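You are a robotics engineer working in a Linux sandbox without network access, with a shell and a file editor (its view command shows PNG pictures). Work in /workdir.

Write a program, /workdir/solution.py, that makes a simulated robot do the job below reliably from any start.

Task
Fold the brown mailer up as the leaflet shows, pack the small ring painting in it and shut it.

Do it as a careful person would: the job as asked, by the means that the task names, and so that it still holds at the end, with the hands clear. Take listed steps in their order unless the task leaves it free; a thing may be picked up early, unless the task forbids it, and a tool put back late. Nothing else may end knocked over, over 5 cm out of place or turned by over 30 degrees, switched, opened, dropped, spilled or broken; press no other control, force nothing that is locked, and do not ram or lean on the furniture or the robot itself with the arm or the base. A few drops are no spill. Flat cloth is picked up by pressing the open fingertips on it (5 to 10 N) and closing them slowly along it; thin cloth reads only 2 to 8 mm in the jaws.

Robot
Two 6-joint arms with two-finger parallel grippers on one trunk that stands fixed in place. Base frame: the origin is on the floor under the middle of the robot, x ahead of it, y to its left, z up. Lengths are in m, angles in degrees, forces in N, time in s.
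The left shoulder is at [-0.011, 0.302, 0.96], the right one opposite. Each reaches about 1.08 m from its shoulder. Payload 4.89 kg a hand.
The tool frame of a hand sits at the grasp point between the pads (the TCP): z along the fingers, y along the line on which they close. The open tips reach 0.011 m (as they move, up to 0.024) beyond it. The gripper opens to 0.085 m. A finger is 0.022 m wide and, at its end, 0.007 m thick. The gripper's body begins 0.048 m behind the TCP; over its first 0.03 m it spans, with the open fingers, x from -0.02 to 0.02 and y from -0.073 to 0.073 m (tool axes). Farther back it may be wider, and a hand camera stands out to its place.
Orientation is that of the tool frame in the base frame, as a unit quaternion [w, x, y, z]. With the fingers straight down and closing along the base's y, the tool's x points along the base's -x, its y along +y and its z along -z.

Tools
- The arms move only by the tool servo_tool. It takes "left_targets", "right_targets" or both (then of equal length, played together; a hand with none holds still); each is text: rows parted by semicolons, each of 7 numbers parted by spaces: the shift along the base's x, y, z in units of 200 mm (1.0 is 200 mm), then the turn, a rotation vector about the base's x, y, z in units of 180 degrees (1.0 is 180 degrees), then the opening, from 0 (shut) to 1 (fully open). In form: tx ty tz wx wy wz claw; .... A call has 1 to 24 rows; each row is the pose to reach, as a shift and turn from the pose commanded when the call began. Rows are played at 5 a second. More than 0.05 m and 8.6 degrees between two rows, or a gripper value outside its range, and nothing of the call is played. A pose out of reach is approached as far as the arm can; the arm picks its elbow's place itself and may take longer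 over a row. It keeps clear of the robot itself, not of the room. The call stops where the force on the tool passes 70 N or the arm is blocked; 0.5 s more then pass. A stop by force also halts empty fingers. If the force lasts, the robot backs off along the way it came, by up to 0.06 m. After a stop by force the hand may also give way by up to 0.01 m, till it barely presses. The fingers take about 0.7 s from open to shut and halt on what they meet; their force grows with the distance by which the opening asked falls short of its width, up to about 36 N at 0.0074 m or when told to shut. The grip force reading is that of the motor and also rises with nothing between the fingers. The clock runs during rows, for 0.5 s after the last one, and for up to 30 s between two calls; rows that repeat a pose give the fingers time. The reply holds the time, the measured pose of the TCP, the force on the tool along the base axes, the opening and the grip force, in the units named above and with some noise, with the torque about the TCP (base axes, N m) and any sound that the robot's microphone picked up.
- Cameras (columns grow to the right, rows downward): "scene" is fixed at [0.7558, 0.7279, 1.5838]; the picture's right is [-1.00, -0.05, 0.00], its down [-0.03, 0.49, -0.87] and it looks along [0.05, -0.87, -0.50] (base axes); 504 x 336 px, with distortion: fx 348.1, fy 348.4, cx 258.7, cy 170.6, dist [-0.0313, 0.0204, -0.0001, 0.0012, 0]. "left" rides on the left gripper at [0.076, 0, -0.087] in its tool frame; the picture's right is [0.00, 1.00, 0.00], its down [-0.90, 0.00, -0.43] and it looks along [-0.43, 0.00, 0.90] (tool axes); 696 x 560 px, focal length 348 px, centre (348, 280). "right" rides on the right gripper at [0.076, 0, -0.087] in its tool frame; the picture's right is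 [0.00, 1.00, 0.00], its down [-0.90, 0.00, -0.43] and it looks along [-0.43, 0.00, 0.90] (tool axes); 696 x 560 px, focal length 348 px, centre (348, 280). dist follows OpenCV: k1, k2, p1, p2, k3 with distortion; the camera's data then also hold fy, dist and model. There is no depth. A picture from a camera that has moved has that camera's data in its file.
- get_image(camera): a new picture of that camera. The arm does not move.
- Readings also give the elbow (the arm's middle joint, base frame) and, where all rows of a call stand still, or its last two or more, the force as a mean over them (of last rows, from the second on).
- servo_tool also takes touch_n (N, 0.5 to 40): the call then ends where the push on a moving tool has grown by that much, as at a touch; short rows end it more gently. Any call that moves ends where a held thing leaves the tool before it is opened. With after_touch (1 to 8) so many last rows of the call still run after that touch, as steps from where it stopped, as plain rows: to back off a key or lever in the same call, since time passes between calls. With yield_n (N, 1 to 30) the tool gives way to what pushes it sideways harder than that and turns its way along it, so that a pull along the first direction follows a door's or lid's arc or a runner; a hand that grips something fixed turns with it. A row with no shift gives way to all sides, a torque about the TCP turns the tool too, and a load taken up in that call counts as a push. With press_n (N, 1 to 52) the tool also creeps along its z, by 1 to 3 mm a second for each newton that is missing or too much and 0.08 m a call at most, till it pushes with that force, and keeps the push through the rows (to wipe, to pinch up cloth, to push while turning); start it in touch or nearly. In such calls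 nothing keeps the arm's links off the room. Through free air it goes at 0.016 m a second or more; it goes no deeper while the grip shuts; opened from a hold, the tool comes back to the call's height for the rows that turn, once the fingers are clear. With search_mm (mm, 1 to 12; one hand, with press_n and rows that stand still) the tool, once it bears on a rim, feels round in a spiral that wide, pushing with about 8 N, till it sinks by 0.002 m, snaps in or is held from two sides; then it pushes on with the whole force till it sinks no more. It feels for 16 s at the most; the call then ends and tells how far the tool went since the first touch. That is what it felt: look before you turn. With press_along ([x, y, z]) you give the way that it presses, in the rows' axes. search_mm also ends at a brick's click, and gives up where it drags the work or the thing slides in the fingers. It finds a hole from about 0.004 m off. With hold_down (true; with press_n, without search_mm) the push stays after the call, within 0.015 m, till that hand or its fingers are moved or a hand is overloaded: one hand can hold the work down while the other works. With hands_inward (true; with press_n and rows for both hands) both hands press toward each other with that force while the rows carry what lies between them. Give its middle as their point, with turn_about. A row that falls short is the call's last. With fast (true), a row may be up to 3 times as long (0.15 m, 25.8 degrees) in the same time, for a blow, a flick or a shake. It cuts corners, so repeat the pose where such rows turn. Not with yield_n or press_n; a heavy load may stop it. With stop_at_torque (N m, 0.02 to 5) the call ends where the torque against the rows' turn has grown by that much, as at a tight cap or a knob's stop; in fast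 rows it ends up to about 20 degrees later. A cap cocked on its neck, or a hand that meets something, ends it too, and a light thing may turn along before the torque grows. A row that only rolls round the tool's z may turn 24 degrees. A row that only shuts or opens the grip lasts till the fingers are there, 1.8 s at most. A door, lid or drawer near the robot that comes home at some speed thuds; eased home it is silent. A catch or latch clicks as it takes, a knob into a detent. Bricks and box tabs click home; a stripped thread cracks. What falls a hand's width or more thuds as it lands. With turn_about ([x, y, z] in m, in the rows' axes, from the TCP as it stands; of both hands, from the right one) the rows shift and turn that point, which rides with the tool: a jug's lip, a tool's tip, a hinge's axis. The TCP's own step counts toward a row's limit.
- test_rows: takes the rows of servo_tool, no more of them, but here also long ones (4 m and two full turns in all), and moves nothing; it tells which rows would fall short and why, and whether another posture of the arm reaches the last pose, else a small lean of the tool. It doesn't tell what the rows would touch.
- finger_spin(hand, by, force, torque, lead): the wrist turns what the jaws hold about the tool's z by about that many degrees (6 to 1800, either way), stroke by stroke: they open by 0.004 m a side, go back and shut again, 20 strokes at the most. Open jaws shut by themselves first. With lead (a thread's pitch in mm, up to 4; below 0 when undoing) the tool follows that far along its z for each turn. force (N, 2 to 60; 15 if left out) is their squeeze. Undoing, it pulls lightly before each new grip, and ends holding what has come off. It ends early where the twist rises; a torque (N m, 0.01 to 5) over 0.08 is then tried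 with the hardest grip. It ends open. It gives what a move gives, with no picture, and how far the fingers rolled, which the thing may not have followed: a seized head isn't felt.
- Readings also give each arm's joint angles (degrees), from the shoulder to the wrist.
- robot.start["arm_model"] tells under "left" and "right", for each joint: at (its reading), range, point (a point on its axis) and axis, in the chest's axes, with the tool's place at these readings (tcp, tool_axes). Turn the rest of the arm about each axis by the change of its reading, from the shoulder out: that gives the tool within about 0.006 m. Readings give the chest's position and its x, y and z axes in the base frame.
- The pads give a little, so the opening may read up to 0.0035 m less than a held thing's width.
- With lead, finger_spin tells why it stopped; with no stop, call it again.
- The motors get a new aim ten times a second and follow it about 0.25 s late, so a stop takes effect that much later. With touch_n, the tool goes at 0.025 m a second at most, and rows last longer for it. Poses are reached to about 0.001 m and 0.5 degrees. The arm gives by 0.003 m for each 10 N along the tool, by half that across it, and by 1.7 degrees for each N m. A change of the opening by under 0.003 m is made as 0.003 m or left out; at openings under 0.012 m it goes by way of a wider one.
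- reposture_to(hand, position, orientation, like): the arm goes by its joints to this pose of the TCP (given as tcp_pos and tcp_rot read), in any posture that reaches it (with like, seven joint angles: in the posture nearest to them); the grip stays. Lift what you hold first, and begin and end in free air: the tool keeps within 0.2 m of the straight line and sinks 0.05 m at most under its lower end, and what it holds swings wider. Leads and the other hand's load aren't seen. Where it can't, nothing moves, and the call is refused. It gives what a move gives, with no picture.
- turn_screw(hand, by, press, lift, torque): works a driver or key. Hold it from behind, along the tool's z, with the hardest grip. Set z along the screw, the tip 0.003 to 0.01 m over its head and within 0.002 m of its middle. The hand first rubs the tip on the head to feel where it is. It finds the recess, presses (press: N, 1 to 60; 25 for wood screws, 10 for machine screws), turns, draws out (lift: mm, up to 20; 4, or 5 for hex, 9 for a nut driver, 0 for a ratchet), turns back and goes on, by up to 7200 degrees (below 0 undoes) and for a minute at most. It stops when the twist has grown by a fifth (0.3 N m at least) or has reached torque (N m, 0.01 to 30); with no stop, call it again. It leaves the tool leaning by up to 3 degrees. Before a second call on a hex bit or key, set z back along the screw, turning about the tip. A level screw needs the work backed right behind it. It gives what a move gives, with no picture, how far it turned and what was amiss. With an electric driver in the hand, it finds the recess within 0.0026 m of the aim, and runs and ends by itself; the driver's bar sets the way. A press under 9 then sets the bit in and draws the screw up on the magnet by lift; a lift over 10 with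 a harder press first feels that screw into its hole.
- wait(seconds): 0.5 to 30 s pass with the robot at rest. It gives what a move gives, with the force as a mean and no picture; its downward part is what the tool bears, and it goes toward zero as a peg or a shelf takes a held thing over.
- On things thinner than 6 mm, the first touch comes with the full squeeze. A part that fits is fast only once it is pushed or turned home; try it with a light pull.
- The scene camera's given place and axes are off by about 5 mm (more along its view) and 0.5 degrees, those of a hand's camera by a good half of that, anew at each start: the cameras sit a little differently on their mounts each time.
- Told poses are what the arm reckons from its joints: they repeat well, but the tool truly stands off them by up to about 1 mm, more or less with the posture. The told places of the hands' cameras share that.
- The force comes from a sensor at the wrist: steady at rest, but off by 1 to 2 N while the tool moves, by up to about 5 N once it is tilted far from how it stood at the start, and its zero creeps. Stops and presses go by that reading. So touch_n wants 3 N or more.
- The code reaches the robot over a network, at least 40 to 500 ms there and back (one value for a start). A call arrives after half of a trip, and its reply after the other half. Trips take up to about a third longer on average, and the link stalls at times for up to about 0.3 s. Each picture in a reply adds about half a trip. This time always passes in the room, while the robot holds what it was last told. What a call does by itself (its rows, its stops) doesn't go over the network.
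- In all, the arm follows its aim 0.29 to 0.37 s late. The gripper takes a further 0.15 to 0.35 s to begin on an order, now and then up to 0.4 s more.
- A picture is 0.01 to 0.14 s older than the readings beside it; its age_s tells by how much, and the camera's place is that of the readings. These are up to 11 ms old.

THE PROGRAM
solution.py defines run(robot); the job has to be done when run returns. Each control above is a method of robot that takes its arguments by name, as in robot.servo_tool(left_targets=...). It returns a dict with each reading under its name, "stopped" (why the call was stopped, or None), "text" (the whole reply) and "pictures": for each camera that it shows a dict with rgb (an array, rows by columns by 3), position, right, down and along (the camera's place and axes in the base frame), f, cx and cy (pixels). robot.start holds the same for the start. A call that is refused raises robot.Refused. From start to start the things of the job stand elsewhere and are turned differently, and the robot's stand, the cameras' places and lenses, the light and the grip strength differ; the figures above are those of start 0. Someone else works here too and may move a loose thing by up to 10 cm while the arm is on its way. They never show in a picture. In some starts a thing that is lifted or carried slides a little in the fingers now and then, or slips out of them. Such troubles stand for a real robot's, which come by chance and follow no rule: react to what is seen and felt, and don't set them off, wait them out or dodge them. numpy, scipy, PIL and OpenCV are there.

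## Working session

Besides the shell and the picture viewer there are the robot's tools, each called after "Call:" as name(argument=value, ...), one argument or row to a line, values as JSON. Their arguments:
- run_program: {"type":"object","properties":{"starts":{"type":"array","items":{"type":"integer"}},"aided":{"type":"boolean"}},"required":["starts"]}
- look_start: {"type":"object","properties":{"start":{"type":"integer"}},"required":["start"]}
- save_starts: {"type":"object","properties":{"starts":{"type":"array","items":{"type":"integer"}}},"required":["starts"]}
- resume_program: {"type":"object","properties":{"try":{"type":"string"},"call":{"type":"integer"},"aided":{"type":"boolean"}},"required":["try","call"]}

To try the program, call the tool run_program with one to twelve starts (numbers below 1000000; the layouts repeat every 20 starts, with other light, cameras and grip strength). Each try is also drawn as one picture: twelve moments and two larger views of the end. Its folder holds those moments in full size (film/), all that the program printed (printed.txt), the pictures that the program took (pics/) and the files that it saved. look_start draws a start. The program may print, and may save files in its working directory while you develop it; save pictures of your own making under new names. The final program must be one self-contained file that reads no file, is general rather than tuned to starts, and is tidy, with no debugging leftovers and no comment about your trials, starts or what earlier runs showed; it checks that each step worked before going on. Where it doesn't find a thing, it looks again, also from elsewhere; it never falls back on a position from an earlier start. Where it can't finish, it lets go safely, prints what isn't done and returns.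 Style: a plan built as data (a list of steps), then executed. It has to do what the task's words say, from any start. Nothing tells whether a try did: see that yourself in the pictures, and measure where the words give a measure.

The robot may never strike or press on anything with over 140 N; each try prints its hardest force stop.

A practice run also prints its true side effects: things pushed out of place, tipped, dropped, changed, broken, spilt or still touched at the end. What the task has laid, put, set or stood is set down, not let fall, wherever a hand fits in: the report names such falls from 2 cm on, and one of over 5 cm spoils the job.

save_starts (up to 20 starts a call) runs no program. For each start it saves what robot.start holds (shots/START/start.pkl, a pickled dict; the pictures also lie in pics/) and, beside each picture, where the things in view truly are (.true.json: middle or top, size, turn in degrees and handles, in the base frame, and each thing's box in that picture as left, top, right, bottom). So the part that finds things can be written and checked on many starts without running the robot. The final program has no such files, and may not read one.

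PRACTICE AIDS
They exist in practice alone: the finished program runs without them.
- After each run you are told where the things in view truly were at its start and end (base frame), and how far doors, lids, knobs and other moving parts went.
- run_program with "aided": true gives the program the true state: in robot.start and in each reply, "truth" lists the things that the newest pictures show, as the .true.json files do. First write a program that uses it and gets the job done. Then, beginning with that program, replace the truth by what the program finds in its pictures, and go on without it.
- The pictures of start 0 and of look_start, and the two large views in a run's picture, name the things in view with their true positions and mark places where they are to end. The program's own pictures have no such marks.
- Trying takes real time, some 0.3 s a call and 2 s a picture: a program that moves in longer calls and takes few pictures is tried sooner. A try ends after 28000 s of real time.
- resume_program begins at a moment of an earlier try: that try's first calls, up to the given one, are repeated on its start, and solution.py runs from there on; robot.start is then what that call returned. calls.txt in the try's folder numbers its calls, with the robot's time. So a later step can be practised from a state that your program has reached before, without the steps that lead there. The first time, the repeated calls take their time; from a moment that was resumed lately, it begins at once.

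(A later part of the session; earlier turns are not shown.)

```bash
cd /workdir && cat src/60_job.py src/70_moving.py
```

```text
# ---------------------------------------------------------------- what the robot knows

class Job:
    """The hands, and what the right hand's camera has shown of the mailer, the painting and the counter."""

    def __init__(self, robot):
        self.robot, self.room = robot, Room()
        self.left, self.right = Hand(robot, "left", self.room), Hand(robot, "right", self.room)
        self.left.other, self.right.other = self.right, self.left
        self.box, self.folds = None, {}
        self.painting, self.packed = None, None
        self.ground, self.first_views, self.height_felt = None, None, False
        self.stations = {}

    @property
    def edge(self):
        return self.room.edge

    def note_mailer(self, state):
        self.box, self.folds = frame_of(state), {name: state[name] for name in PANELS if name in state}
        self.room.things["mailer"] = self.box.to_base(card_points(self.folds))

    def note_painting(self, state):
        self.painting = state
        self.room.things["painting"] = PAINTING.rim(state)[0][::3]

    def picture(self, hand):
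        return View(self.robot.get_image(camera=hand.name)["pictures"][hand.name], hand)

    def view_of(self, target, azimuth=-90, span=430):
        """A picture of the target, from as near to this azimuth (from the counter's edge) as the arm gets."""
        for turn, slant, more in sorted(itertools.product(range(-120, 121, 15), (18, 30, 42), (0, 100, 200)),
                                        key=lambda option: abs(option[0]) + 3 * option[1] + option[2]):
            pose = vantage(target, self.edge.yaw + azimuth + turn, slant, span + more)
            if self.right.room_at([pose], self.left.joints, in_air=True) > 5 and self.right.route(pose):
                self.right.travel(pose, settle=1)
                self.left.busy = self.right.busy = False
                return self.picture(self.right)
        raise Trouble("the right hand's camera cannot get a view")

    def recognise(self, view, hoped):
        """The mailer's state in the picture, with or without the folds `hoped` for; None if it does not show."""
        return None

    def look(self, hoped=None):
        """Find the mailer anew, from elsewhere and farther off if need be."""
        middle = self.room.things["mailer"].mean(axis=0)
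        for azimuth, span in ((-90, 430), (-45, 430), (-135, 430), (-90, 560)):
            state = self.recognise(self.view_of(middle, azimuth, span), hoped or {})
            if state:
                return self.note_mailer(state)
        raise Trouble("the mailer is not to be seen")

    def look_for_painting(self):
        """Find the painting in its holder, near where it was seen or else along the counter."""
        spots = [self.edge.at(along, 150) + MM * self.edge.to_local(self.box.origin)[0] * self.edge.u
                 for along in (-350, 350, -550, 550)]
        for spot in spots:
            for _ in range(2):
                spot = frame_of(self.painting).at(0, 0, 40) if self.painting else spot
                self.painting, share = find_painting([self.view_of(spot, azimuth, 380) for azimuth in (-90, 0)],
                                                     self.edge)
                if share > 0.25:
                    return self.note_painting(self.painting)
                if share < 0.1:
                    self.painting = None
                    break
        raise Trouble("the painting is not to be seen")

    def confirm(self, hand, thing="mailer"):
        """Glance at the mailer before a hand closes in: it has to lie where it was seen."""
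        return None


# ---------------------------------------------------------------- finding things and moving the mailer about

WORK_DEPTH = 70.0   # mm from the counter's edge to the mailer's middle: a finger then fits under its near side
PRESSED_TIP = 2.2   # mm above the counter that a fingertip reads when it presses on the flat card
SPOTS = [("front", (45, -88)), ("front", (116, -85)), ("base", (182, -28)), ("base", (182, 28)),
         ("back", (120, 86)), ("lid", (103, 190)), ("flap", (45, 256)), ("flap", (0, 256))]


def glimpse_blank(job):
    """The first sight of the blank and the counter's edge; the hand turns and tips till it has both."""
    hand, view = job.right, View(job.robot.start["pictures"]["right"], job.right)
    start = hand.pose
    for tip, turn in ((0, 0), (20, 0), (20, 45), (20, -45), (35, 0), (0, 0)):
        if tip or turn or hand.pose is not start:
            hand.move((start[0], turning(UP, turn) @ turning([0, -1, 0], tip) @ start[1], FULL_OPEN), settle=1)
            view = job.picture(hand)
        hand.brown = card_tint(view)
        state, share = find_blank(view)
        job.room.edge = find_counter_edge([view], MM * state["z"], job.left.arm.base) if share > 0.6 else None
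        if job.edge:
            return job.note_mailer(state)
    raise Trouble("no flat mailer is to be seen on the counter")


def adjust_camera(job, height=None):
    """Correct the camera's mount so that all first views agree on the blank, at this height if it is known."""
    views, state = job.first_views
    spreads = dict(x=20, y=20, yaw=5, **({"z": 20} if height is None else {}))
    state, share = MAILER.fit([(view, card_evidence(view, job.edge)) for view in views],
                              state if height is None else {**state, "z": height / MM}, spreads, job.right.mount)
    if share < 0.7:
        raise Trouble("the pictures disagree on where the mailer lies")
    above = [view for view in views if job.edge.to_local(view.told_place)[1] > -30] or views
    edge = find_counter_edge(above, MM * state["z"], job.left.arm.base, job.edge) or job.edge
    job.room.edge = Frame([*edge.origin[:2], MM * state["z"]], edge.yaw)
    job.first_views = views, state


def survey(job):
    """Look the counter over, from several sides."""
    job.right.mount[:] = 0
    if job.box is None:
        glimpse_blank(job)
    else:
        job.look()
    middle = job.box.to_base(BLANK_MIDDLE)
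    views = [job.view_of(middle + MM * along * job.edge.u, azimuth)
             for along, azimuth in ((0, 0), (200, -90), (-220, -90), (0, -180))]
    job.first_views = views, state_of(job.box, {})
    adjust_camera(job)
    job.note_mailer(job.first_views[1])
    job.ground = Ground(job.edge, *job.first_views)
    job.painting, share = find_painting(views, job.edge)
    if share > 0.25:
        job.note_painting(job.painting)
    else:
        job.look_for_painting()


def close_in(job, hand, ready, stand_off, thing="mailer"):
    """Go to the pose along the fingers, after a last glance at the thing."""
    hand.travel(backed(ready, stand_off), settle=1)
    job.confirm(hand, thing)
    hand.approach(ready)


def shut_on(hand, thickness):
    hand.grip(0)
    if abs(hand.width - thickness) > 0.5 + thickness / 4:
        raise Trouble(f"the {hand.name} hand's fingers did not find what they were to hold")


def take_hold(job, hand, pose, opening, stand_off, thing="mailer"):
    close_in(job, hand, opened(pose, opening), stand_off, thing)
    shut_on(hand, CARD if thing == "mailer" else PAINTING_THICKNESS)


def let_go(hand, opening, way):
    """Open the fingers and draw them back."""
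    hand.grip(opening)
    hand.move(backed(hand.pose, way))


def press_floor(job, above, force):
    """The right hand's shut fingers go to the card and press; `above` gives their pose for a height."""
    hand = job.right
    hand.travel(above(150), settle=1)
    job.confirm(hand)
    hand.move(above(75))
    hand.approach(above(14))
    hand.touch(above(-6), 5)
    hand.press(force, hold=True)
    if hand.force[2] < force / 2 or abs(job.box.to_local(hand.tip)[2] - CARD) > 9:
        raise Trouble("the right hand did not come to bear on the card")


def drag_blank(job):
    """Press on the flat blank and draw it to the counter's edge. The press also tells the counter's height."""
    hand, box = job.right, job.box
    station = job.edge.to_local(folding_station(job).to_base(BLANK_MIDDLE))[0]
    way = min((job.edge.at(station + along, WORK_DEPTH) - box.to_base(BLANK_MIDDLE) for along in range(-120, 161, 20)),
              key=lambda way: np.linalg.norm(way) / MM / 4 + crowding(
                  job, [Frame(box.origin + part * way, box.yaw) for part in np.linspace(0, 1, 8)]))
    spot = max(itertools.product((-40, 0, 40), (0, 30, 90)), key=lambda spot: -abs(job.edge.to_local(
        box.at(*spot) + way)[1] - WORK_DEPTH) - abs(spot[0]) - abs(spot[1] - 30))
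    axes = max((tool_axes(dipping(job.edge.v, pitch), heading(job.edge.yaw + side))
                for pitch in (90, 80) for side in (-90, -45, -135, 0)),
               key=lambda axes: min(AMPLE_ROOM, hand.room_at(
                   [tip_pose(box.at(*spot, height), axes) for height in (150, 0)], job.left.joints)))
    press_floor(job, lambda height: tip_pose(box.at(*spot, height), axes), 17)
    height = hand.tip[2]
    hand.press(17, moved(hand.pose, 1.1 * way), hold=True)
    height = min(height, hand.tip[2]) - MM * PRESSED_TIP
    hand.rise(20)
    if not job.height_felt:
        adjust_camera(job, height)
        job.height_felt = True
    job.note_mailer(state_of(Frame([*(box.origin + way)[:2], job.edge.origin[2]], box.yaw), job.folds))
    hand.move(moved(hand.pose, 0.07 * UP))


def crowding(job, frames, folds=None):
    """A cost for how near the mailer comes to other things in these places."""
    points = card_points(job.folds if folds is None else folds)
    short = [max(0.0, 25 - job.ground.gap(frame.to_base(points))) for frame in frames]
    return 5 * (max(short) + np.mean(short))


def course(job, goal, turn, middle, via=None):
    """The mailer's places on its way to the goal. It turns about its point `middle`: at `via`, or as it goes."""
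    stops = [(job.box.to_base(middle), 0)] + ([] if via is None else [(via, 0), (via, turn)])
    stops += [(goal.to_base(middle), turn)]
    frames = [job.box]
    for (first, turned), (last, to_turn) in zip(stops, stops[1:]):
        count = int(np.ceil(max(np.linalg.norm(last - first) / 0.02, abs(to_turn - turned) / 7)))
        frames += [Frame(first + part * (last - first), job.box.yaw + turned + part * (to_turn - turned)).shifted(
            -middle[0], -middle[1]) for part in np.arange(1, count + 1) / max(count, 1)]
    return frames


def blank_grips(job, frames):
    """Ways for the left hand to pinch the overhanging blank, each with its poses for as long as it overhangs."""
    for (panel, (u, v)), side, way, camera in itertools.product(SPOTS, (1, -1), range(0, 360, 15), (1, -1)):
        overhanging = itertools.takewhile(lambda frame: job.edge.to_local(frame.at(side * u, v))[1] < -22
                                          and abs(wrap(frame.yaw + way - job.edge.yaw - 90)) < 55, frames)
        yield [pinch(frame, panel, {}, (side * u, v), way, camera, lift=0.7) for frame in overhanging]


def wall_grips(job, frames):
    """Ways for the right hand to carry the box along by its front wall."""
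    for (u, way), camera in itertools.product(((0, 90), (20, 110), (-20, 70)), (1, -1)):
        yield [pinch(frame, "front", job.folds, (u, -84), way, camera, lift=0.5) for frame in frames]


def clear_of_card(job, pose):
    centres = pose[0] + MM * GRIPPER_BALLS[:, :3] @ pose[1].T
    return (distance.cdist(centres, job.room.things["mailer"]).min(axis=1) / MM - GRIPPER_BALLS[:, 3]).min() > 14


def stroke(job, goal):
    """Slide the mailer toward the goal, as far as one grip takes it."""
    flat = job.folds.get("front", 0) < 45
    hand, grips, middle, stand_off = ((job.left, blank_grips, BLANK_MIDDLE, 80) if flat else
                                      (job.right, wall_grips, np.zeros(3), 55))
    turn, along = wrap(goal.yaw - job.box.yaw), job.edge.to_local(goal.to_base(middle))[0]
    vias = [None] + [job.edge.at(along + u, depth) for u in range(-120, 161, 20)
                     for depth in ([WORK_DEPTH] if flat else [WORK_DEPTH, 50, 130])]
    courses = [course(job, goal, way, middle, via) for via in vias for way in (turn, turn - np.sign(turn) * 360)]
    for frames in sorted(courses, key=lambda frames: 3 * len(frames) + crowding(job, frames))[:12]:
        best = (0, -np.inf, None)
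        for poses in sorted((poses for poses in grips(job, frames) if poses[1:] and clear_of_card(job, poses[0])),
                            key=len, reverse=True):
            if len(poses) < best[0] or best[:2] >= (len(poses), AMPLE_ROOM):
                break
            rooms = np.minimum.accumulate([
                min(AMPLE_ROOM, hand.room_at([backed(pose, stand_off), pose, poses[i - (i > 0)]], hand.other.joints))
                for i, pose in enumerate(poses)])
            count = int((rooms > 4).sum())
            best = max(best, (count, rooms[count - 1], poses[:count]), key=lambda option: option[:2])
        if best[0] >= min(4, len(frames)):
            take_hold(job, hand, best[2][0], 32, stand_off)
            hand.move(*best[2][1:])
            job.note_mailer(state_of(frames[best[0] - 1], job.folds))
            return let_go(hand, 30, stand_off)
    raise Trouble("no grip is found that would move the mailer on")


def bring(job, goal):
    """Slide the mailer about till it is seen at the goal."""
    for _ in range(8):
        miss = job.edge.to_local(job.box.origin) - job.edge.to_local(goal.origin)
        if abs(miss[0]) < 20 and abs(miss[1]) < 8 and abs(wrap(job.box.yaw - goal.yaw)) < 4:
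            return
        if not job.folds and job.edge.to_local(job.box.to_base(BLANK_MIDDLE))[1] > WORK_DEPTH + 30:
            drag_blank(job)
        else:
            stroke(job, goal)
        job.look()
    raise Trouble("the mailer does not get to where it is needed")


def room_for(job, tasks):
    """The least room that the tasks leave: each is a hand, its poses, and the pose of the other hand meanwhile."""
    room = AMPLE_ROOM + 6
    for hand, poses, other in tasks:
        beside = None if other is None else hand.other.arm.solve(other)
        room = min(room, hand.room_at(poses, beside))
    return room


def folding_station(job, side=1):
    """Where the tray is folded: at the counter's edge, with this side toward the robot."""
    def station(along, side):
        return Frame(job.edge.at(along, WORK_DEPTH), job.edge.yaw - 90 * side)

    def merit(along):
        box = station(along, 1)
        tasks = [(job.left, [backed(ear_pinch(box, wall, angle), way) for angle, way in
                             ((0, 70), (0, 0), (70, 0), (WALL_OVERFOLD, 0), (86, 60))], None) for wall in ENDS]
        for near in (1, -1):
            box = station(along, near)
            hold = floor_hold(box, near, CARD)
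            tasks += [(job.right, [floor_hold(box, near, 150), hold], None),
                      (job.left, [ear_push(box, near, end, 90) for end in (1, -1)], hold),
                      (job.left, side_raise(box, near)[::8] + side_roll(box, near, (45, 90)), hold)]
        clamp = ear_clamp(box, 1)
        tasks += [(job.right, [backed(clamp, 70), clamp], None),
                  (job.left, ear_draw(box, -1)[::5] + side_squeeze(box, -1)[:1], clamp)]
        return (10 * room_for(job, tasks) - crowding(job, [station(along, 1)], {})
                - crowding(job, [Frame(box.origin, yaw) for yaw in range(0, 360, 20)], UPRIGHT) / 3)

    if "folding" not in job.stations:
        here = job.edge.to_local(job.box.origin)[0]
        job.stations["folding"] = max(here + np.arange(-300, 301, 20), key=lambda u: merit(u) - abs(u - here) / 20)
    return station(job.stations["folding"], side)


def turned_station(job):
    return folding_station(job, -1)


def closing_station(job):
    """Where the box is packed and shut: there both hands reach its lid, and the painting can be brought in."""
    def merit(box):
        flap = [flap_pinch(box, 0, 0), flap_pinch(box, -18, 104)]
        tasks = [(job.right, flap, None), (job.left, [backed(tray_hold(box), 60), tray_hold(box)], None),
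                 (job.right, lid_tuck(box)[::2], None)]
        for side in (1, -1):
            holder, hold = job.left if side > 0 else job.right, lid_hold(box, side)
            tasks += [(holder, [backed(hold, 80), hold], None),
                      (holder.other, [wing_push(box, side, 0, 50), wing_push(box, side, WING_OVERFOLD)], hold)]
        room = room_for(job, tasks)
        if room > 0:
            room = min(room, laying_side(job, box)[0], standing_side(job, box, hand, tilt)[0])
        return (10 * room - crowding(job, [box]) - abs(wrap(box.yaw - job.edge.yaw - 60)) / 3
                + job.edge.to_local(box.origin)[1])

    if "closing" not in job.stations:
        hand, tilt, _ = painting_pick(job)
        places = itertools.product(range(-120, 211, 30), (WORK_DEPTH, 50), range(30, 91, 15))
        job.stations["closing"] = max((Frame(job.edge.at(job.stations["folding"] + along, depth), job.edge.yaw + turn)
                                       for along, depth, turn in places), key=merit)
    return job.stations["closing"]
```

```bash
cd /workdir && cat src/80_skills.py src/90_plan.py; cat exp/log.py exp/aid.py mk.sh
```

```text
# ---------------------------------------------------------------- folding, packing and shutting

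def fold_wall(job, wall):
    """The left hand takes the wall by its ear, bends it well past upright and eases it back."""
    hand, box, start = job.left, job.box, job.folds.get(wall, 0.0)
    take_hold(job, hand, ear_pinch(box, wall, start), 36, 70)
    hand.move(*[ear_pinch(box, wall, angle) for angle in np.linspace(start, WALL_OVERFOLD, 20)[1:]])
    hand.dwell()
    hand.move(*[ear_pinch(box, wall, angle) for angle in np.linspace(WALL_OVERFOLD, 90, 9)[1:]])
    hand.grip(25)
    hand.move(backed(hand.pose, 60), moved(backed(hand.pose, 60), 0.05 * box.u))


def hold_floor(job, side):
    box = job.box
    press_floor(job, lambda height: floor_hold(box, side, height), 20)


def leave_floor(job):
    job.right.rise(15)
    job.right.move(moved(job.right.pose, 0.13 * UP))


def fold_ears(job, side):
    """The right hand holds the floor down; the left one sweeps both ears of this side into the box."""
    hand, box = job.left, job.box
    outward = MM * side * box.u
    hold_floor(job, side)
    for end in (1, -1):
        start = ear_push(box, side, end, 0, gap=16)
        arc = [ear_push(box, side, end, angle) for angle in np.linspace(0, EAR_OVERFOLD, 14)]
        hand.travel(moved(start, 60 * outward))
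        hand.move(start, *arc)
        hand.dwell()
        hand.move(moved(arc[-1], 125 * outward))
    hand.move(moved(hand.pose, 50 * outward))
    leave_floor(job)


def hold_walls(job, side):
    """Walls that lean outward would lift their ears into the side wall's way.

    So the left hand draws the walls upright by the near ears, and the right hand clamps the far ones.
    """
    hand, clamp = job.left, opened(ear_clamp(job.box, -side), 46)
    above, ready, *draw = ear_draw(job.box, side)
    job.right.travel(backed(clamp, 75))
    hand.travel(above)
    close_in(job, job.right, clamp, 75)
    hand.approach(ready)
    for pose in draw:
        hand.move(pose, shift=0.006, settle=1)
    shut_on(job.right, CARD)
    hand.move(moved(hand.pose, 0.06 * UP))


def roll_side(job, side):
    """The left hand raises the side wall, rolls it over the ears and presses its tabs into the floor."""
    hand, box = job.left, job.box
    first = job.folds.get(("inner", -side), 0) < 45
    (hold_walls if first else hold_floor)(job, side)
    ready, *raising = side_raise(box, side, 100 if job.folds.get(("outer", side), 0) < 15 else 50)
    hand.travel(ready, settle=3)
    hand.move(*raising)
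    hand.move(*side_roll(box, side, range(0, 61, 6)))
    hand.move(*side_roll(box, side, range(66, 91, 6)))
    hand.move(side_pose(box, side, 95, 17, 90, 45), shift=0.008)
    hand.sounds = ""
    hand.move(*side_squeeze(box, side), settle=1)
    if hand.width > 16:
        raise Trouble("the inner wall did not go down into the box")
    hand.grip(30)
    hand.move(side_pose(box, side, 105, 70, 90, 30), side_pose(box, side, 87, 66, 90), settle=3)
    hand.touch(side_pose(box, side, 87, 50, 90), 5)
    hand.press(22)
    hand.rise(30)
    hand.move(side_pose(box, side, 230, 100, 70))
    if first:
        let_go(job.right, 30, 90)
    else:
        leave_floor(job)


def painting_pick(job):
    """The hand, tilt and pose with which the painting is best taken from its holder."""
    frame = frame_of(job.painting)

    def option(hand, end, tilt, skew):
        pose = painting_grip(frame.at(0, 0, PAINTING_HEIGHT / 2), heading(frame.yaw + end + skew), UP, tilt)
        room = hand.room_at([backed(pose, 70), pose, moved(pose, 0.06 * UP)])
        return (3 * min(room, AMPLE_ROOM) - abs(skew) - abs(tilt - 40) / 8 - 2 * (hand is job.left),
                room, hand, tilt, pose)

    _, room, *pick = max((option(*choice) for choice in itertools.product(
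        (job.right, job.left), (0, 180), range(20, 81, 10), range(-24, 25, 4))), key=lambda found: found[0])
    if room < 1:
        raise Trouble("the painting is out of reach")
    return pick


def standing_side(job, box, hand, tilt):
    """The room, and the side from which this hand best stands the painting in the box."""
    return max((min(AMPLE_ROOM + 6, hand.room_at([leaning_grip(box, side, *PAINTING_LEAN, lift, tilt)
                                                  for lift in (90, 0)])), side) for side in (1, -1))


def laying_poses(box, side):
    """The right hand takes the leaning painting from above and draws its foot to the back wall."""
    return [leaning_grip(box, side, v, angle, lift, 0)
            for v, angle, lift in ((*PAINTING_LEAN, 0), (-38, 72, 4), (0, 60, 4), (44, 45, 4), (44, 45, -4))]


def laying_side(job, box):
    """The room, and the side that the right hand's camera is best turned away from, to lay the painting down."""
    return max((min(AMPLE_ROOM + 6, job.right.room_at(laying_poses(box, side) + painting_descent(box, side)[::3])), side)
               for side in (1, -1))


def stand_painting(job):
    """Take the painting from its holder and stand it in the box, leaning on the front wall."""
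    job.look_for_painting()
    box = job.box
    hand, tilt, grip = painting_pick(job)
    side = standing_side(job, box, hand, tilt)[1]
    take_hold(job, hand, grip, 50, 70, "painting")
    corners = (job.room.things.pop("painting")[::6] - grip[0]) @ grip[1] / MM
    hand.load = np.c_[corners, np.full(len(corners), 6.0)]
    hand.move(moved(grip, 0.03 * UP), shift=0.01)
    hand.move(moved(grip, 0.06 * UP))
    hand.travel(painting_grip(box.at(0, -35, 120), side * box.u, UP, tilt))
    hand.move(leaning_grip(box, side, *PAINTING_LEAN, 25, tilt))
    hand.touch(leaning_grip(box, side, *PAINTING_LEAN, -4, tilt), 3)
    hand.load = hand.load[:0]
    let_go(hand, 34, 90)
    if hand is job.left:
        hand.move(moved(hand.pose, -0.12 * job.edge.v))


def lay_painting(job):
    """Lay the leaning painting flat on the box's floor."""
    hand, box = job.right, job.box
    side = laying_side(job, box)[1]
    grip, *carry, down = laying_poses(box, side)
    take_hold(job, hand, grip, 36, 70, "painting")
    hand.move(*carry, shift=0.02)
    hand.touch(down, 3)
    for pose in painting_descent(box, side):
        hand.move(pose, settle=1)
    clear = moved(hand.pose, -0.006 * box.v)
    hand.move(clear, moved(clear, 0.12 * UP))


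def fold_wing(job, side):
    """One hand holds the lid while the other sweeps this wing in."""
    box = job.box
    holder, pusher = (job.left, job.right) if side > 0 else (job.right, job.left)
    start = wing_push(box, side, 0, gap=12)
    beside = moved(start, 0.045 * side * box.u)
    pusher.travel(moved(beside, -0.07 * box.v))
    take_hold(job, holder, lid_hold(box, side), 40, 80)
    pusher.move(beside, start, *[wing_push(box, side, angle) for angle in np.linspace(0, WING_OVERFOLD, 14)])
    pusher.dwell()
    out = wing_push(box, side, 75, gap=25)
    pusher.move(wing_push(box, side, 110), wing_push(box, side, 75), out, moved(out, 0.06 * side * box.u))
    let_go(holder, 40, 80)
    job.left.move(moved(job.left.pose, -0.1 * job.edge.v))


def fold_flap(job):
    """The left hand holds the tray while the right one bends the flap over the lid's edge."""
    hand, box = job.right, job.box
    hand.travel(backed(opened(flap_pinch(box, 0, 0), 36), 70))
    take_hold(job, job.left, tray_hold(box), 24, 60)
    take_hold(job, hand, flap_pinch(box, 0, 0), 36, 70)
    hand.move(*[flap_pinch(box, -18 * min(1, 1.5 * part), 104 * part) for part in np.arange(1, 15) / 14], settle=6)
    hand.move(flap_pinch(box, -9, 80), flap_pinch(box, 0, 58))
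    let_go(hand, 30, 60)
    let_go(job.left, 24, 60)
    job.left.move(moved(job.left.pose, -0.1 * box.u))


def shut_lid(job):
    """Tuck the flap in behind the front wall and press the lid home."""
    hand, box = job.right, job.box
    ready, first, *rest = lid_tuck(box)
    hand.travel(ready, settle=1)
    job.confirm(hand)
    hand.approach(first)
    for pose in rest:
        hand.move(pose, shift=0.012, settle=1)
    hand.touch(moved(one_finger(box, roof_points(box, 90, 90)[0], -1, 90, 70), -0.004 * UP), 8)
    hand.press(15)
    hand.rise(8)
    hand.move(moved(hand.pose, 0.08 * UP))


# ---------------------------------------------------------------- the plan

# `folds` are the angles that the mailer's panels have to show once the step is done.
Step = namedtuple("Step", "name station action arguments folds", defaults=(None, None, (), {}))


def ears(side):
    return {("front ear", side): 80.0, ("back ear", side): 80.0}


def side_wall(side):
    return {(name, side): 90.0 for name in ("outer", "top", "inner", "front ear", "back ear")} | UPRIGHT


PLAN = [
    Step("find the mailer and the painting", None, survey),
    Step("draw the blank to the counter's edge", None, drag_blank),
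    Step("fold the front wall up", folding_station, fold_wall, ("front",), {"front": 82.0}),
    Step("fold the back wall up", folding_station, fold_wall, ("back",), {"back": 80.0}),
    Step("fold the first two ears in", folding_station, fold_ears, (1,), ears(1)),
    Step("fold the other two ears in", turned_station, fold_ears, (-1,), ears(-1)),
    Step("roll the first side wall over and lock it", turned_station, roll_side, (-1,), side_wall(-1)),
    Step("roll the other side wall over and lock it", folding_station, roll_side, (1,), side_wall(1)),
    Step("stand the painting in the box", closing_station, stand_painting),
    Step("lay the painting flat", None, lay_painting),
    Step("fold one wing of the lid in", closing_station, fold_wing, (1,), {("wing", 1): 84.0}),
    Step("fold the other wing in", closing_station, fold_wing, (-1,), {("wing", -1): 84.0}),
    Step("fold the flap", closing_station, fold_flap, (), {"flap": 55.0}),
    Step("shut the lid", closing_station, shut_lid, (), {"lid": 90.0, "flap": 90.0}),
]
TRIES = 3


def withdraw(job):
    """Set down what is carried, let go, and draw both hands back."""
    for hand in (job.left, job.right):
        if len(hand.load):
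            hand.touch(moved(hand.pose, -0.25 * UP), 5)
            hand.load = hand.load[:0]
        hand.pose = hand.measured(hand.pose[2])
        hand.grip(min(FULL_OPEN, hand.width + 20))
        hand.play(densify(hand.pose, [backed(hand.pose, 80)]))


def carry_out(job, step):
    """Do the step and see that it worked, trying again if it did not; tell whether it is done."""
    for attempt in range(TRIES):
        try:
            if attempt:
                withdraw(job)
                if job.ground:
                    job.look(step.folds)
            if step.station:
                bring(job, step.station(job))
            step.action(job, *step.arguments)
            if step.action is not survey:
                job.look(step.folds)
            wrong = [name for name, angle in step.folds.items() if abs(job.folds.get(name, 0) - angle) > 14]
            if wrong:
                raise Trouble(f"not folded: {wrong}")
            return True
        except (Trouble, job.robot.Refused) as trouble:
            print(f"{step.name}: {trouble}")
    return False


def run(robot):
    job = Job(robot)
    for number, step in enumerate(PLAN):
        if not carry_out(job, step):
            withdraw(job)
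            print("Not done: " + "; ".join(left.name for left in PLAN[number:]))
            return
    print("The mailer is folded, packed and shut.")

# ---- development: logging
ONLY[:]=[]
NAMES={'front':'front wall','back':'back wall','lid':'lid','flap':'tuck flap'}
for _s,_n in ((1,'right'),(-1,'left')):
    for _a,_b in (('front ear','front ear'),('back ear','back ear'),('outer','outer wall'),('top','wall top'),('inner','inner wall'),('wing','lid wing')): NAMES[_a,_s]=_n+' '+_b
def truefolds(r):
    T=things(r); return {k:T['brown mailer '+n]['now'] for k,n in NAMES.items() if 'brown mailer '+n in T}
DEV=dict(step='',n=0,truth=None,calls=0)
def note(*a):
    with open('log.txt','a') as f: print(*a,file=f)
def keep_state(job):
    return dict(box=job.box,folds=dict(job.folds),painting=job.painting,packed=job.packed,edge=job.room.edge,things=dict(job.room.things),ground=job.ground,stations=dict(job.stations),felt=job.height_felt)
def plain(x):
    if isinstance(x,Frame): return ('Frame',x.origin,x.yaw)
    if isinstance(x,Ground): return ('Ground',x.edge.origin,x.edge.yaw,x.gaps)
    if isinstance(x,dict): return {k:plain(v) for k,v in x.items()}
    return x
def unplain(x):
    if isinstance(x,tuple) and x and isinstance(x[0],str) and x[0]=='Frame': return Frame(*x[1:])
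    if isinstance(x,tuple) and x and isinstance(x[0],str) and x[0]=='Ground':
        g=Ground.__new__(Ground); g.edge=Frame(*x[1:3]); g.gaps=x[3]; return g
    if isinstance(x,dict): return {k:unplain(v) for k,v in x.items()}
    return x
def _picture(job,hand):
    import sys
    r=job.robot.get_image(camera=hand.name); pic=r['pictures'][hand.name]; DEV['truth']=r; DEV['calls']+=1
    f=sys._getframe(1); tag=f.f_code.co_name; tag=f.f_back.f_code.co_name if tag=='view_of' else tag
    st=keep_state(job); st.pop('ground'); st.pop('things')
    e=dict(pic=dict(pic),truth=r.get('truth'),hand=hand.name,tag=tag,step=DEV['step'],mount=hand.mount.copy(),brown=job.right.brown,state=plain(st),t=max(h.reply['t'] for h in (job.left,job.right)),
           L={k:v for k,v in job.left.reply.items() if k.startswith('left_')},R={k:v for k,v in job.right.reply.items() if k.startswith('right_')})
    pickle.dump(e,open('p%03d.pkl'%DEV['n'],'wb')); 
    T=things(r) if r.get('truth') else {}
    note(' pic %d %s %s'%(DEV['n'],hand.name,tag),angles(r) if T and tag=='look' else '',[T['small ring painting'].get(k) for k in ('centre','yaw','tilt')] if 'small ring painting' in T and 'painting' in str(DEV['step']) else ''); DEV['n']+=1
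    return View(pic,hand)
Job.picture=_picture
class Spy:
    def __init__(s,robot): s.robot=robot; s.start=robot.start; s.Refused=robot.Refused; s.get_image=robot.get_image; s.wait=robot.wait; s.test_rows=robot.test_rows; s.job=None
    def servo_tool(s,**kw):
        import sys
        r=s.robot.servo_tool(**kw); DEV['calls']+=1; n='left' if 'left_targets' in kw else 'right'; f=sys._getframe(1); names=[]
        while f and len(names)<5: names.append(f.f_code.co_name+(':%d'%f.f_lineno if len(names)>=1 else '')); f=f.f_back
        names=[x for x in names if not x.startswith(('play','_carry','carry_out','run'))]
        h=getattr(s.job,n); old=h.reply; h.reply=r; b=s.job.box; F=h.force; t=h.tip; w=h.width; h.reply=old
        extra={k:v for k,v in r.items() if ('reach' in k or not k.startswith(('left','right','chest'))) and k not in('text','t','truth','pictures','stopped')}
        note('  %d t%.0f %s'%(DEV['calls'],r['t'],n[0]),'/'.join(x.split(':')[0] for x in names[:3][::-1]),b.to_local(t).round(1) if b else '','w%.1f'%w,(F@b.axes).round(1) if b else '',' '.join((k[:22]+':'+str(v)[:90*('reach' in k or 'heard' in k)]) for k,v in extra.items()),(r['stopped'] or '')[:70]*(not extra))
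        if any(p in x for p in DEV.get('peek',()) for x in names):
            T={}
            for c in DEV.get('cams',('right',)): T.update(things(s.robot.get_image(camera=c))); DEV['calls']+=1
            q={'truth':list(T.values())}; note('      ',angles(q).split('([')[0],'box %s %.1f tilt %s'%(b.to_local(truebox(q).origin)[:2].round(1),wrap(truebox(q).yaw-b.yaw),T['brown mailer'].get('tilt')) if 'brown mailer' in T else '',
                 (b.to_local(T['small ring painting']['centre']).round(0),T['small ring painting']['tilt']) if 'small ring painting' in T and 'painting' in DEV['step'][1] else '')
        return r
_carry_out=carry_out
def carry_out(job,step):
    i=PLAN.index(step); DEV['step']=(i,step.name); note('STEP',i,step.name,'calls',DEV['calls'])
    pickle.dump(dict(state=plain(keep_state(job)),calls=DEV['calls'],n=DEV['n'],hands={h.name:dict(pose=h.pose,home=h.home,mount=h.mount,brown=h.brown) for h in (job.left,job.right)},
                     model={k:job.robot.start[k] for k in ('arm_model','chest position')}),open('step%02d.pkl'%i,'wb'))
    if i>=DEV.get('stop',99): return True
    return _carry_out(job,step)
_print=print
def print(*a,**k):
    _print(*a,**k)
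    if 'file' not in k: note('PRINT',*a)
_Job_init=Job.__init__
def _init(job,robot):
    spy=Spy(robot); spy.job=job
    if 'resume' in DEV:
        S=pickle.load(open('/workdir/runs/%s/step%02d.pkl'%DEV['resume'],'rb')); r=robot.wait(seconds=0.5); spy.start={**r,**S['model']}
    _Job_init(job,spy)
    if 'resume' in DEV:
        s=unplain(S['state']); job.box,job.folds,job.painting,job.packed,job.room.edge,job.room.things,job.ground,job.stations,job.height_felt=[s[k] for k in ('box','folds','painting','packed','edge','things','ground','stations','felt')]
        for h in (job.left,job.right): h.__dict__.update(S['hands'][h.name])
        DEV['calls']=S['calls']+1; DEV['n']=S['n']
        global carry_out
        inner=carry_out; carry_out=lambda job,step: True if PLAN.index(step)<DEV['resume'][1] else inner(job,step)
Job.__init__=_init

# ---- development: the truth in place of sight
def _recognise(job,view,hoped):
    r=DEV['truth']
    if 'brown mailer' not in things(r): return None
    b=truebox(r); return state_of(Frame([*b.origin[:2],job.edge.origin[2]],b.yaw),{**job.folds,**hoped,**truefolds(r)})
def confirm(job,hand,thing='mailer'):
    job.picture(hand); r=DEV['truth']; T=things(r)
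    if thing=='mailer' and 'brown mailer' in T:
        b=truebox(r); d=job.box.to_local(b.origin)
        if np.hypot(*d[:2])>5: raise Trouble('the mailer has moved %s'%d.round())
    if thing=='painting' and 'small ring painting' in T and 'painting' in job.room.things:
        d=frame_of(job.painting).to_local(T['small ring painting']['centre'])
        if np.hypot(*d[:2])>7: raise Trouble('the painting has moved %s'%d.round())
Job.recognise=_recognise; Job.confirm=confirm
#!/bin/bash
# mk.sh [exp.py] : sources + development helpers (+ experiment)
cd /workdir; cat src/[1-9]*.py devlib.py "$@" > solution.py; python3 -m py_compile solution.py
```

```bash
cd /workdir && cat devlib.py lib.py vt.py vm.py vs.py vc.py fake.py fakeall.sh lg.sh lp.sh ed.py pv.py py; ls; ls runs | tail -20
```

```text
# ---- development only
import json, pickle, os, time
np.set_printoptions(suppress=True,precision=4,linewidth=200)
ONLY=['lid']
def things(r):
    t=r['truth']; t=t['things'] if isinstance(t,dict) else t
    return {x['name']:x for x in t}
def angles(r):
    if 'truth' not in r: return ''
    T=things(r); m=T.get('brown mailer',{})
    return ', '.join('%s %.0f'%(k[13:].replace('right','R').replace('left','L').replace(' wall',''),v['now']) for k,v in sorted(T.items()) if 'now' in v and abs(v['now'])>1.5 and (not ONLY or any(o in k for o in ONLY)))+' '+str((m.get('centre'),m.get('yaw'),m.get('tilt')))
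def truebox(r):
    T=things(r); ref={'brown mailer':('centre',0,0),'brown mailer back wall':('pivot',0,61.5),'brown mailer front wall':('pivot',0,-61.5),'brown mailer left outer wall':('pivot',-93.2,0),'brown mailer right outer wall':('pivot',93.2,0)}
    A=[];Bq=[]; ys=[np.radians(T['brown mailer']['yaw'])]
    for k,(f,u,v) in ref.items():
        if k in T: A.append([u/1000,v/1000]); Bq.append(T[k][f][:2])
    yaw=ys[0]; A=np.array(A);Bq=np.array(Bq)
    if len(A)>=4:
        a=A-A.mean(0); b=Bq-Bq.mean(0); y2=np.arctan2((a[:,0]*b[:,1]-a[:,1]*b[:,0]).sum(),(a*b).sum()); yaw=yaw+0.5*((y2-yaw+np.pi)%(2*np.pi)-np.pi)
    R=np.array([[np.cos(yaw),-np.sin(yaw)],[np.sin(yaw),np.cos(yaw)]])
    return Frame([*(Bq-A@R.T).mean(0),0.911],np.degrees(yaw))
def startdata(k): return pickle.load(open(f'/workdir/shots/{k%20}/start.pkl','rb'))
def trueedge(k):
    "origin at the foot of the left base; u along the edge to the right, v into the counter"
    a,c=json.load(open('/workdir/edges.json'))[str(k%20)]; n=heading(a); L=np.array([0.06,0.42,0.911])
    return Frame(L+n*(c-n@L),a-90)
def say(h,tag='',fr=None):
    r=h.reply; F=h.force; p=h.measured(0); t=p[0]+p[1][:,2]*tip_reach(h.width)*MM
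    extra={k:v for k,v in r.items() if not k.startswith(('left','right','chest')) and k not in('text','t','truth','pictures','stopped')}
    if fr: t=fr.to_local(t); F=F@fr.axes
    print('%-10s t%.0f %s tip'%(tag,r['t'],h.name[0]),np.round(t,1 if fr else 4),'w%.1f F'%h.width,np.round(F,1),angles(r),extra or '',(r['stopped'] or '')[:60])
def explain(h,poses):
    other=h.other.arm.body(h.other.joints)
    for i,p in enumerate(poses):
        j=h.arm.solve(p)
        if j is None: print('  no IK at',i,h.room.edge.to_local(p[0]).round(0)); continue
        b=h.arm.body(j); g=distance.cdist(b,other)/MM-BODY_RADII[:,None]-BODY_RADII
        print(' ',i,h.room.edge.to_local(p[0]).round(0),j.round(0),'slack %.0f self %.0f %s counter %.0f stand %.0f air %.0f'%(h.arm.slack(j),g.min(),tuple(int(x) for x in np.unravel_index(g.argmin(),g.shape)),h.room.gap_to_counter(b[3:],BODY_RADII[3:]),h.arm.gap_to_stand(b[11:],BODY_RADII[11:]),h.room_at([p],None,True)))
import glob
for _f in sorted(glob.glob('/workdir/src/[1-9]*.py'))+['/workdir/devlib.py']: exec(compile(open(_f).read(),_f,'exec'))
class Still:
    def __init__(s,k): s.start=startdata(k)
def hands(k):
    r=Still(k); room=Room(); L=Hand(r,'left',room); R=Hand(r,'right',room); L.other=R; R.other=L; return r,room,L,R
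def overlay(view,rgb,shape,state,evidence=None):
    im=np.clip(rgb[...,::-1]*min(2.2,200/np.percentile(rgb,95)),0,255).astype(np.uint8).copy(); im[~view.seen]//=2; im[~view.seen,0]+=60
    if state:
        ch,px,n=shape.silhouette(view,state); off=find_edges(view,evidence,px,n,3) if evidence is not None else np.zeros(len(px))
        for p,o in zip(px,off): cv2.circle(im,(int(round(p[0])),int(round(p[1]))),1,(0,255,0) if abs(o)<1.5 else (0,0,255),-1)
    return im
def sheet(path,ims,cols,sc=1):
    ims=[cv2.resize(a,None,fx=sc,fy=sc,interpolation=cv2.INTER_AREA) for a in ims]
    while len(ims)%cols: ims.append(ims[0]*0)
    cv2.imwrite(path,np.vstack([np.hstack(ims[i:i+cols]) for i in range(0,len(ims),cols)]))
def logged(run,k):
    "the views that a try logged, with hands that stand as they stood"
    r,room,L,R=hands(k); out=[]
    for e in pickle.load(open(f'/workdir/runs/{run}_start{k}/log.pkl','rb')):
        L.reply,R.reply=e['L'],e['R']; v=View(e['pic'],R if e.get('hand','right')=='right' else L); v.rgb=e['pic']['rgb']; v.truth={'truth':e['truth']}; v.tag=e.get('tag',''); v.entry=e; out.append(v)
    return out,L,R
from lib import *
import sys
def load(run):
    "job stand-ins for the logged pictures of a run"
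    S=pickle.load(open(sorted(glob.glob(f'runs/{run}/step*.pkl'))[0],'rb')); k=int(run.split('start')[1])
    out=[]; es=[pickle.load(open(f,'rb'))|{'n':int(f[-7:-4])} for f in sorted(glob.glob(f'runs/{run}/p[0-9]*.pkl'))]
    for i,e in enumerate(es):
        r=Still(k); r.start={**r.start,**S['model']}; job=Job(r); job.left.reply,job.right.reply=e['L'],e['R']
        st=e['state']; F=lambda x: Frame(*x[1:]) if x else None
        job.room.edge=F(st['edge']); job.right.brown=e['brown']; hand=getattr(job,e['hand']); hand.mount=e['mount']
        if st['box']: job.note_mailer(state_of(F(st['box']),st['folds']))
        job.painting=st['painting']
        last=i+1==len(es) or es[i+1]['step']!=e['step']
        e.update(job=job,H=hand,last=last,run=run); out.append(e)
    return out
NAMES={'front':'front wall','back':'back wall','lid':'lid','flap':'tuck flap'}
for _s,_n in ((1,'right'),(-1,'left')):
    for _a,_b in (('front ear','front ear'),('back ear','back ear'),('outer','outer wall'),('top','wall top'),('inner','inner wall'),('wing','lid wing')): NAMES[_a,_s]=_n+' '+_b
def truefolds(r):
    T=things(r); return {k:T['brown mailer '+n]['now'] for k,n in NAMES.items() if 'brown mailer '+n in T}
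def short(k): return k if isinstance(k,str) else {'front ear':'fe','back ear':'be'}.get(k[0],k[0])+'+-'[k[1]<0]
from vt import *
def ctx(e):
    i=e['step'][0]; hoped=PLAN[i].folds if e['last'] or (e['run']=='085_start12' and i==6) else {}
    locked={}
    for s in PLAN[:i]:
        if s.action in (roll_side,): locked|=s.folds
    return hoped,locked
def one(e,hoped=None,jit=(0,0,0)):
    job=e['job']; v=View(e['pic'],e['H']); h,locked=ctx(e); hoped=h if hoped is None else hoped
    last=state_of(job.box.shifted(*jit),{k:a for k,a in job.folds.items() if abs(a)>15 and not (k in h and e['step'][0] not in (6,7,13))}); t=time.time()
    st,share=find_mailer(v,job.edge,last,hoped,locked); t=time.time()-t
    b=truebox(e); d=b.to_local(frame_of(st).origin); tf=truefolds(e)
    return st,share,d[:2],wrap(st['yaw']-b.yaw),tf,t,v,hoped
if __name__=='__main__':
  for run in sys.argv[1:]:
    for e in load(run):
        if e['tag']=='look' and 'brown mailer' in things(e):
            st,share,d,dy,tf,t,v,hoped=one(e)
            bad=' '.join('%s %.0f/%s'%(short(k),a,'%.0f'%tf[k] if k in tf else '?') for k,a in st.items() if k in PANELS and (abs(a-tf[k])>(3 if k in ('front','back','lid') else 9) if k in tf else abs(a-hoped.get(k,a))>9))
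            print(run[9:],e['n'],'s%d'%e['step'][0],'%.2f'%share,d.round(1),'%.1f'%dy,'%.1fs'%t,bad,flush=True)
from vm import *
res={}
for run in sys.argv[1:]:
    row=[]
    for e in load(run):
        if e['tag']=='look' and 'brown mailer' in things(e):
            st,share,d,dy,tf,t,v,hoped=one(e)
            bad=' '.join('%s %.0f/%s'%(short(k),a,'%.0f'%tf[k] if k in tf else '?') for k,a in st.items() if k in PANELS and (abs(a-tf[k])>(3 if k in ('front','back','lid') else 9) if k in tf else abs(a-hoped.get(k,a))>9))
            row.append('%d:%.0f%%(%.1f,%.1f)%s'%(e['step'][0],100*share,*d,(' y%.1f'%dy if abs(dy)>0.55 else '')+(' ['+bad+']' if bad else '')))
    print(run,' '.join(row),flush=True)
from vt import *
def agree(v,ev,st,tol=6):
    ch,px,n=MAILER.silhouette(v,st); P=MAILER.rim(st)[0][ch]
    w=(tol*MM*v.focal/np.maximum((P-v.told_place)@v.told_axes[:,2],0.05))[:,None]*n
    a,b=sample(ev,px-w),sample(ev,px+w); ok=(a!=0)&(b!=0)
    return ((a-b)[ok]>1).mean() if ok.sum()>15 else np.nan
for run in sys.argv[1:]:
    row=[]
    for e in load(run):
        if e['tag']=='confirm' and e['hand']=='right' and not (e['step'][0]==8 and 'brown mailer' not in things(e)):
            job=e['job']; v=View(e['pic'],e['H']); ev=card_evidence(v,job.edge); st=state_of(job.box,job.folds)
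            ms=[[agree(v,ev,state_of(job.box.shifted(d*cosd(a),d*sind(a)),job.folds)) for a in range(10,360,45)] for d in (20,50)]
            row.append('%d: %.0f (%.0f %.0f, %.0f)'%(e['step'][0],100*agree(v,ev,st),100*np.nanmedian(ms[0]),100*np.nanmax(ms[0]),100*np.nanmax(ms[1])))
    print(run,' | '.join(row),flush=True)
from lib import *
import sys
class Fake:
    "kinematics only"
    class Refused(Exception): pass
    def __init__(s,k):
        s.start=startdata(k); s.t=0; s.state=dict(s.start); s.calls=0; s.pics=0; s.least={}
        s.arms={n:Arm(s.start['arm_model'][n],np.array(s.start['chest position'])) for n in ('left','right')}
        s.j={n:np.array(s.start[n+'_joint angles'])[s.arms[n].used] for n in s.arms}; s.bad=[]; s.job=None; s.gap=999; s.slack=999; s.cg=999
    def servo_tool(s,**kw):
        r={k:v for k,v in s.state.items() if k.startswith(('left_','right_','chest'))}; r['stopped']=None; s.calls+=1
        for n,a in s.arms.items():
            if n+'_targets' not in kw: continue
            p0,R0,_,_=a.forward(s.j[n]); rows=[[float(x) for x in t.split()] for t in kw[n+'_targets'].split(';')]
            assert len(rows)<=24
            if kw.get('touch_n',9)<9: rows[-1]=[x*0.5 for x in rows[-1][:6]]+rows[-1][6:]; r['stopped']='touch'
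            o='left' if n=='right' else 'right'; ob=s.arms[o].body(s.j[o])
            for x in rows:
                j=a.solve((p0+0.2*np.array(x[:3]),from_rotvec(np.pi*np.array(x[3:6]))@R0))
                if j is None or np.abs(j-s.j[n]).max()>60 or a.slack(j)<-3: r[n+' hand out of reach']='fake %s'%(None if j is None else j.round()); break
                s.j[n]=j; b=a.body(j); s.slack=min(s.slack,a.slack(j)); s.gap=min(s.gap,(distance.cdist(b,ob)/MM-BODY_RADII[:,None]-BODY_RADII).min()); s.cg=min(s.cg,s.job.room.gap_to_counter(b[3:],BODY_RADII[3:]))
            s.t+=0.2*len(rows)+0.9
            p,R,_,_=a.forward(s.j[n]); q=Rotation.from_matrix(R).as_quat(); w=rows[-1][6]*0.085
            r[n+'_tcp_pos']=p; r[n+'_tcp_rot']=q[[3,0,1,2]]; r[n+'_gripper_width']=max(w,s.thick); r[n+'_joint angles']=np.insert(s.j[n],2,0); r[n+'_ft_force']=[0,0,17]
        r['t']=s.t; s.state=r; return r
    thick=0.003
G=globals()
def survey_(job):
    S=pickle.load(open(f'/workdir/shots/{job.robot.k}/survey.pkl','rb')); job.room.edge=Frame(*S['E']); job.note_mailer(S['box']); job.note_painting(S['painting'])
    job.ground=Ground.__new__(Ground); job.ground.edge=job.edge; job.ground.gaps=S['gaps']; job.height_felt=True; job.robot.job=job
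def pic_(job,*a): job.robot.pics+=1
Job.look_for_painting=lambda job: [job.view_of(frame_of(job.painting).at(0,0,40),a,380) for a in (-90,0)]
Job.picture=pic_
def rec_(job,view,hoped):
    f={**job.folds,**hoped}
    if ('front ear',1) in f and not any(k[0]=='inner' for k in f): f.update(front=72,back=64)
    return state_of(job.box,f)
Job.recognise=rec_
Job.confirm=pic_
_th=take_hold
def take_hold_(job,hand,pose,o,s,thing='mailer'):
    job.robot.thick=0.003 if thing=='mailer' else 0.017; _th(job,hand,pose,o,s,thing); job.robot.thick=0.003
_st=stroke
def stroke_(job,goal):
    a=job.box; _st(job,goal); b=job.box; f=lambda x:'(%d,%d,%d)'%(*job.edge.to_local(x.origin)[:2],wrap(x.yaw-job.edge.yaw))
    job.robot.notes.append(f(b)+'g%d'%job.ground.gap(job.room.things['mailer']))
import lib
_tr=Hand.travel
def travel_(h,goal,*a,**k):
    try: _tr(h,goal,*a,**k)
    except Trouble:
        if os.environ.get('WHY'): explain(h,[h.pose,goal]); explain(h.other,[h.other.pose])
        raise
Hand.travel=travel_
lib.take_hold=take_hold_; lib.stroke=stroke_
def fake(k,upto=99,quiet=False):
    r=Fake(k); r.k=k; r.notes=[]; job=Job(r); survey_(job); t=time.time(); out=[]
    for i,step in enumerate(PLAN[1:upto],1):
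        r.gap=r.slack=r.cg=999
        try:
            if step.station: bring(job,step.station(job))
            step.action(job,*step.arguments); job.look(step.folds)
        except Trouble as e:
            out.append('FAIL %d %s: %s'%(i,step.name,e)); break
        if r.gap<25 or r.slack<3 or r.cg<4: out.append('%d:arms %.0f slack %.0f counter %.0f'%(i,r.gap,r.slack,r.cg))
        if step.action is stand_painting: r.notes.append('P')
    print(k,'t=%.0f calls %d pics %d cpu %.0f'%(r.t,r.calls,r.pics,time.time()-t),' '.join(r.notes),'|','; '.join(out),flush=True)
    return job
if __name__=='__main__':
    for k in map(int,sys.argv[1:]): fake(k)
#!/bin/bash
cd /workdir; ./py fake.py 0 1 2 3 4 5 6 7 8 9 > /tmp/f1.txt 2>&1 & 
cd /workdir; ./py fake.py 10 11 12 13 14 15 16 17 18 19 > /tmp/f2.txt 2>&1; wait; cat /tmp/f1.txt /tmp/f2.txt | sed 's/calls [0-9]* pics [0-9]* //'
#!/bin/bash
# lg.sh run : compact log
grep -v "view_of\|withdraw\|confirm" /workdir/runs/$1/log.txt | sed 's/  */ /g; s/back ear/be/g; s/front ear/fe/g; s/\[ /[/g; s/take_hold/th/; s/travel\/move/trav/; s/stopped in row/stop/' | cut -c1-${2:-170}
#!/bin/bash
# lp.sh run : compact log with peeks on the same line
./lg.sh $1 400 | grep -v " pic .*\(press_floor\|take_hold\)" | sed 's/, R be 7., R fe 7.//; s/roll_side\///; s/ tilt 0//' | awk '{if ($0 ~ /^ [0-9]+ t|STEP|PRINT| pic /) printf "\n%s", $0; else printf " |%s", $0}' | cut -c1-${2:-210}
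def sub(f,a,b,n=1):
    f='/workdir/src/'+f if '/' not in f else f
    s=open(f).read(); assert s.count(a)>=1,(f,a); open(f,'w').write(s.replace(a,b) if n==0 else s.replace(a,b,n))
import sys,pickle,cv2,numpy as np
run=sys.argv[1]; ims=[]
for n in sys.argv[2:]:
    e=pickle.load(open(f'/workdir/runs/{run}/p{int(n):03d}.pkl','rb')); rgb=e['pic']['rgb']
    im=np.clip(rgb[...,::-1]*min(2.2,200/np.percentile(rgb,95)),0,255).astype(np.uint8).copy(); cv2.putText(im,f"{n} {e['hand']} {e['tag']}",(5,25),0,0.8,(0,255,255),2); ims.append(im)
cols=min(3,len(ims)); sc=1 if len(ims)<3 else 0.62
ims=[cv2.resize(a,None,fx=sc,fy=sc,interpolation=cv2.INTER_AREA) for a in ims]
while len(ims)%cols: ims.append(ims[0]*0)
cv2.imwrite('/workdir/v/p.png',np.vstack([np.hstack(ims[i:i+cols]) for i in range(0,len(ims),cols)]))
#!/bin/bash
cd /workdir; PYTHONPATH=/workdir:$PYTHONPATH exec python3 "$@"
__pycache__
bak
base0.py
coll.py
devlib.py
e_.py
ed.py
edge0.py
edges.json
exp
fake.py
fakeall.sh
geo.py
lg.sh
lib.py
lp.sh
mk.sh
mont.py
old
ov.py
pics
pv.py
py
runs
shots
solution.py
src
start0
t.py
v
vc.py
vm.py
vn.py
vs.py
vt.py
zoom.py
073_start11
074_start11
075_start10
076_start10
077_start10
078_start10
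079_start10
080_start10
081_start10
082_start10
083_start10
084_start10
085_start0
085_start11
085_start12
085_start13
085_start4
085_start8
086_start12
087_start12
```

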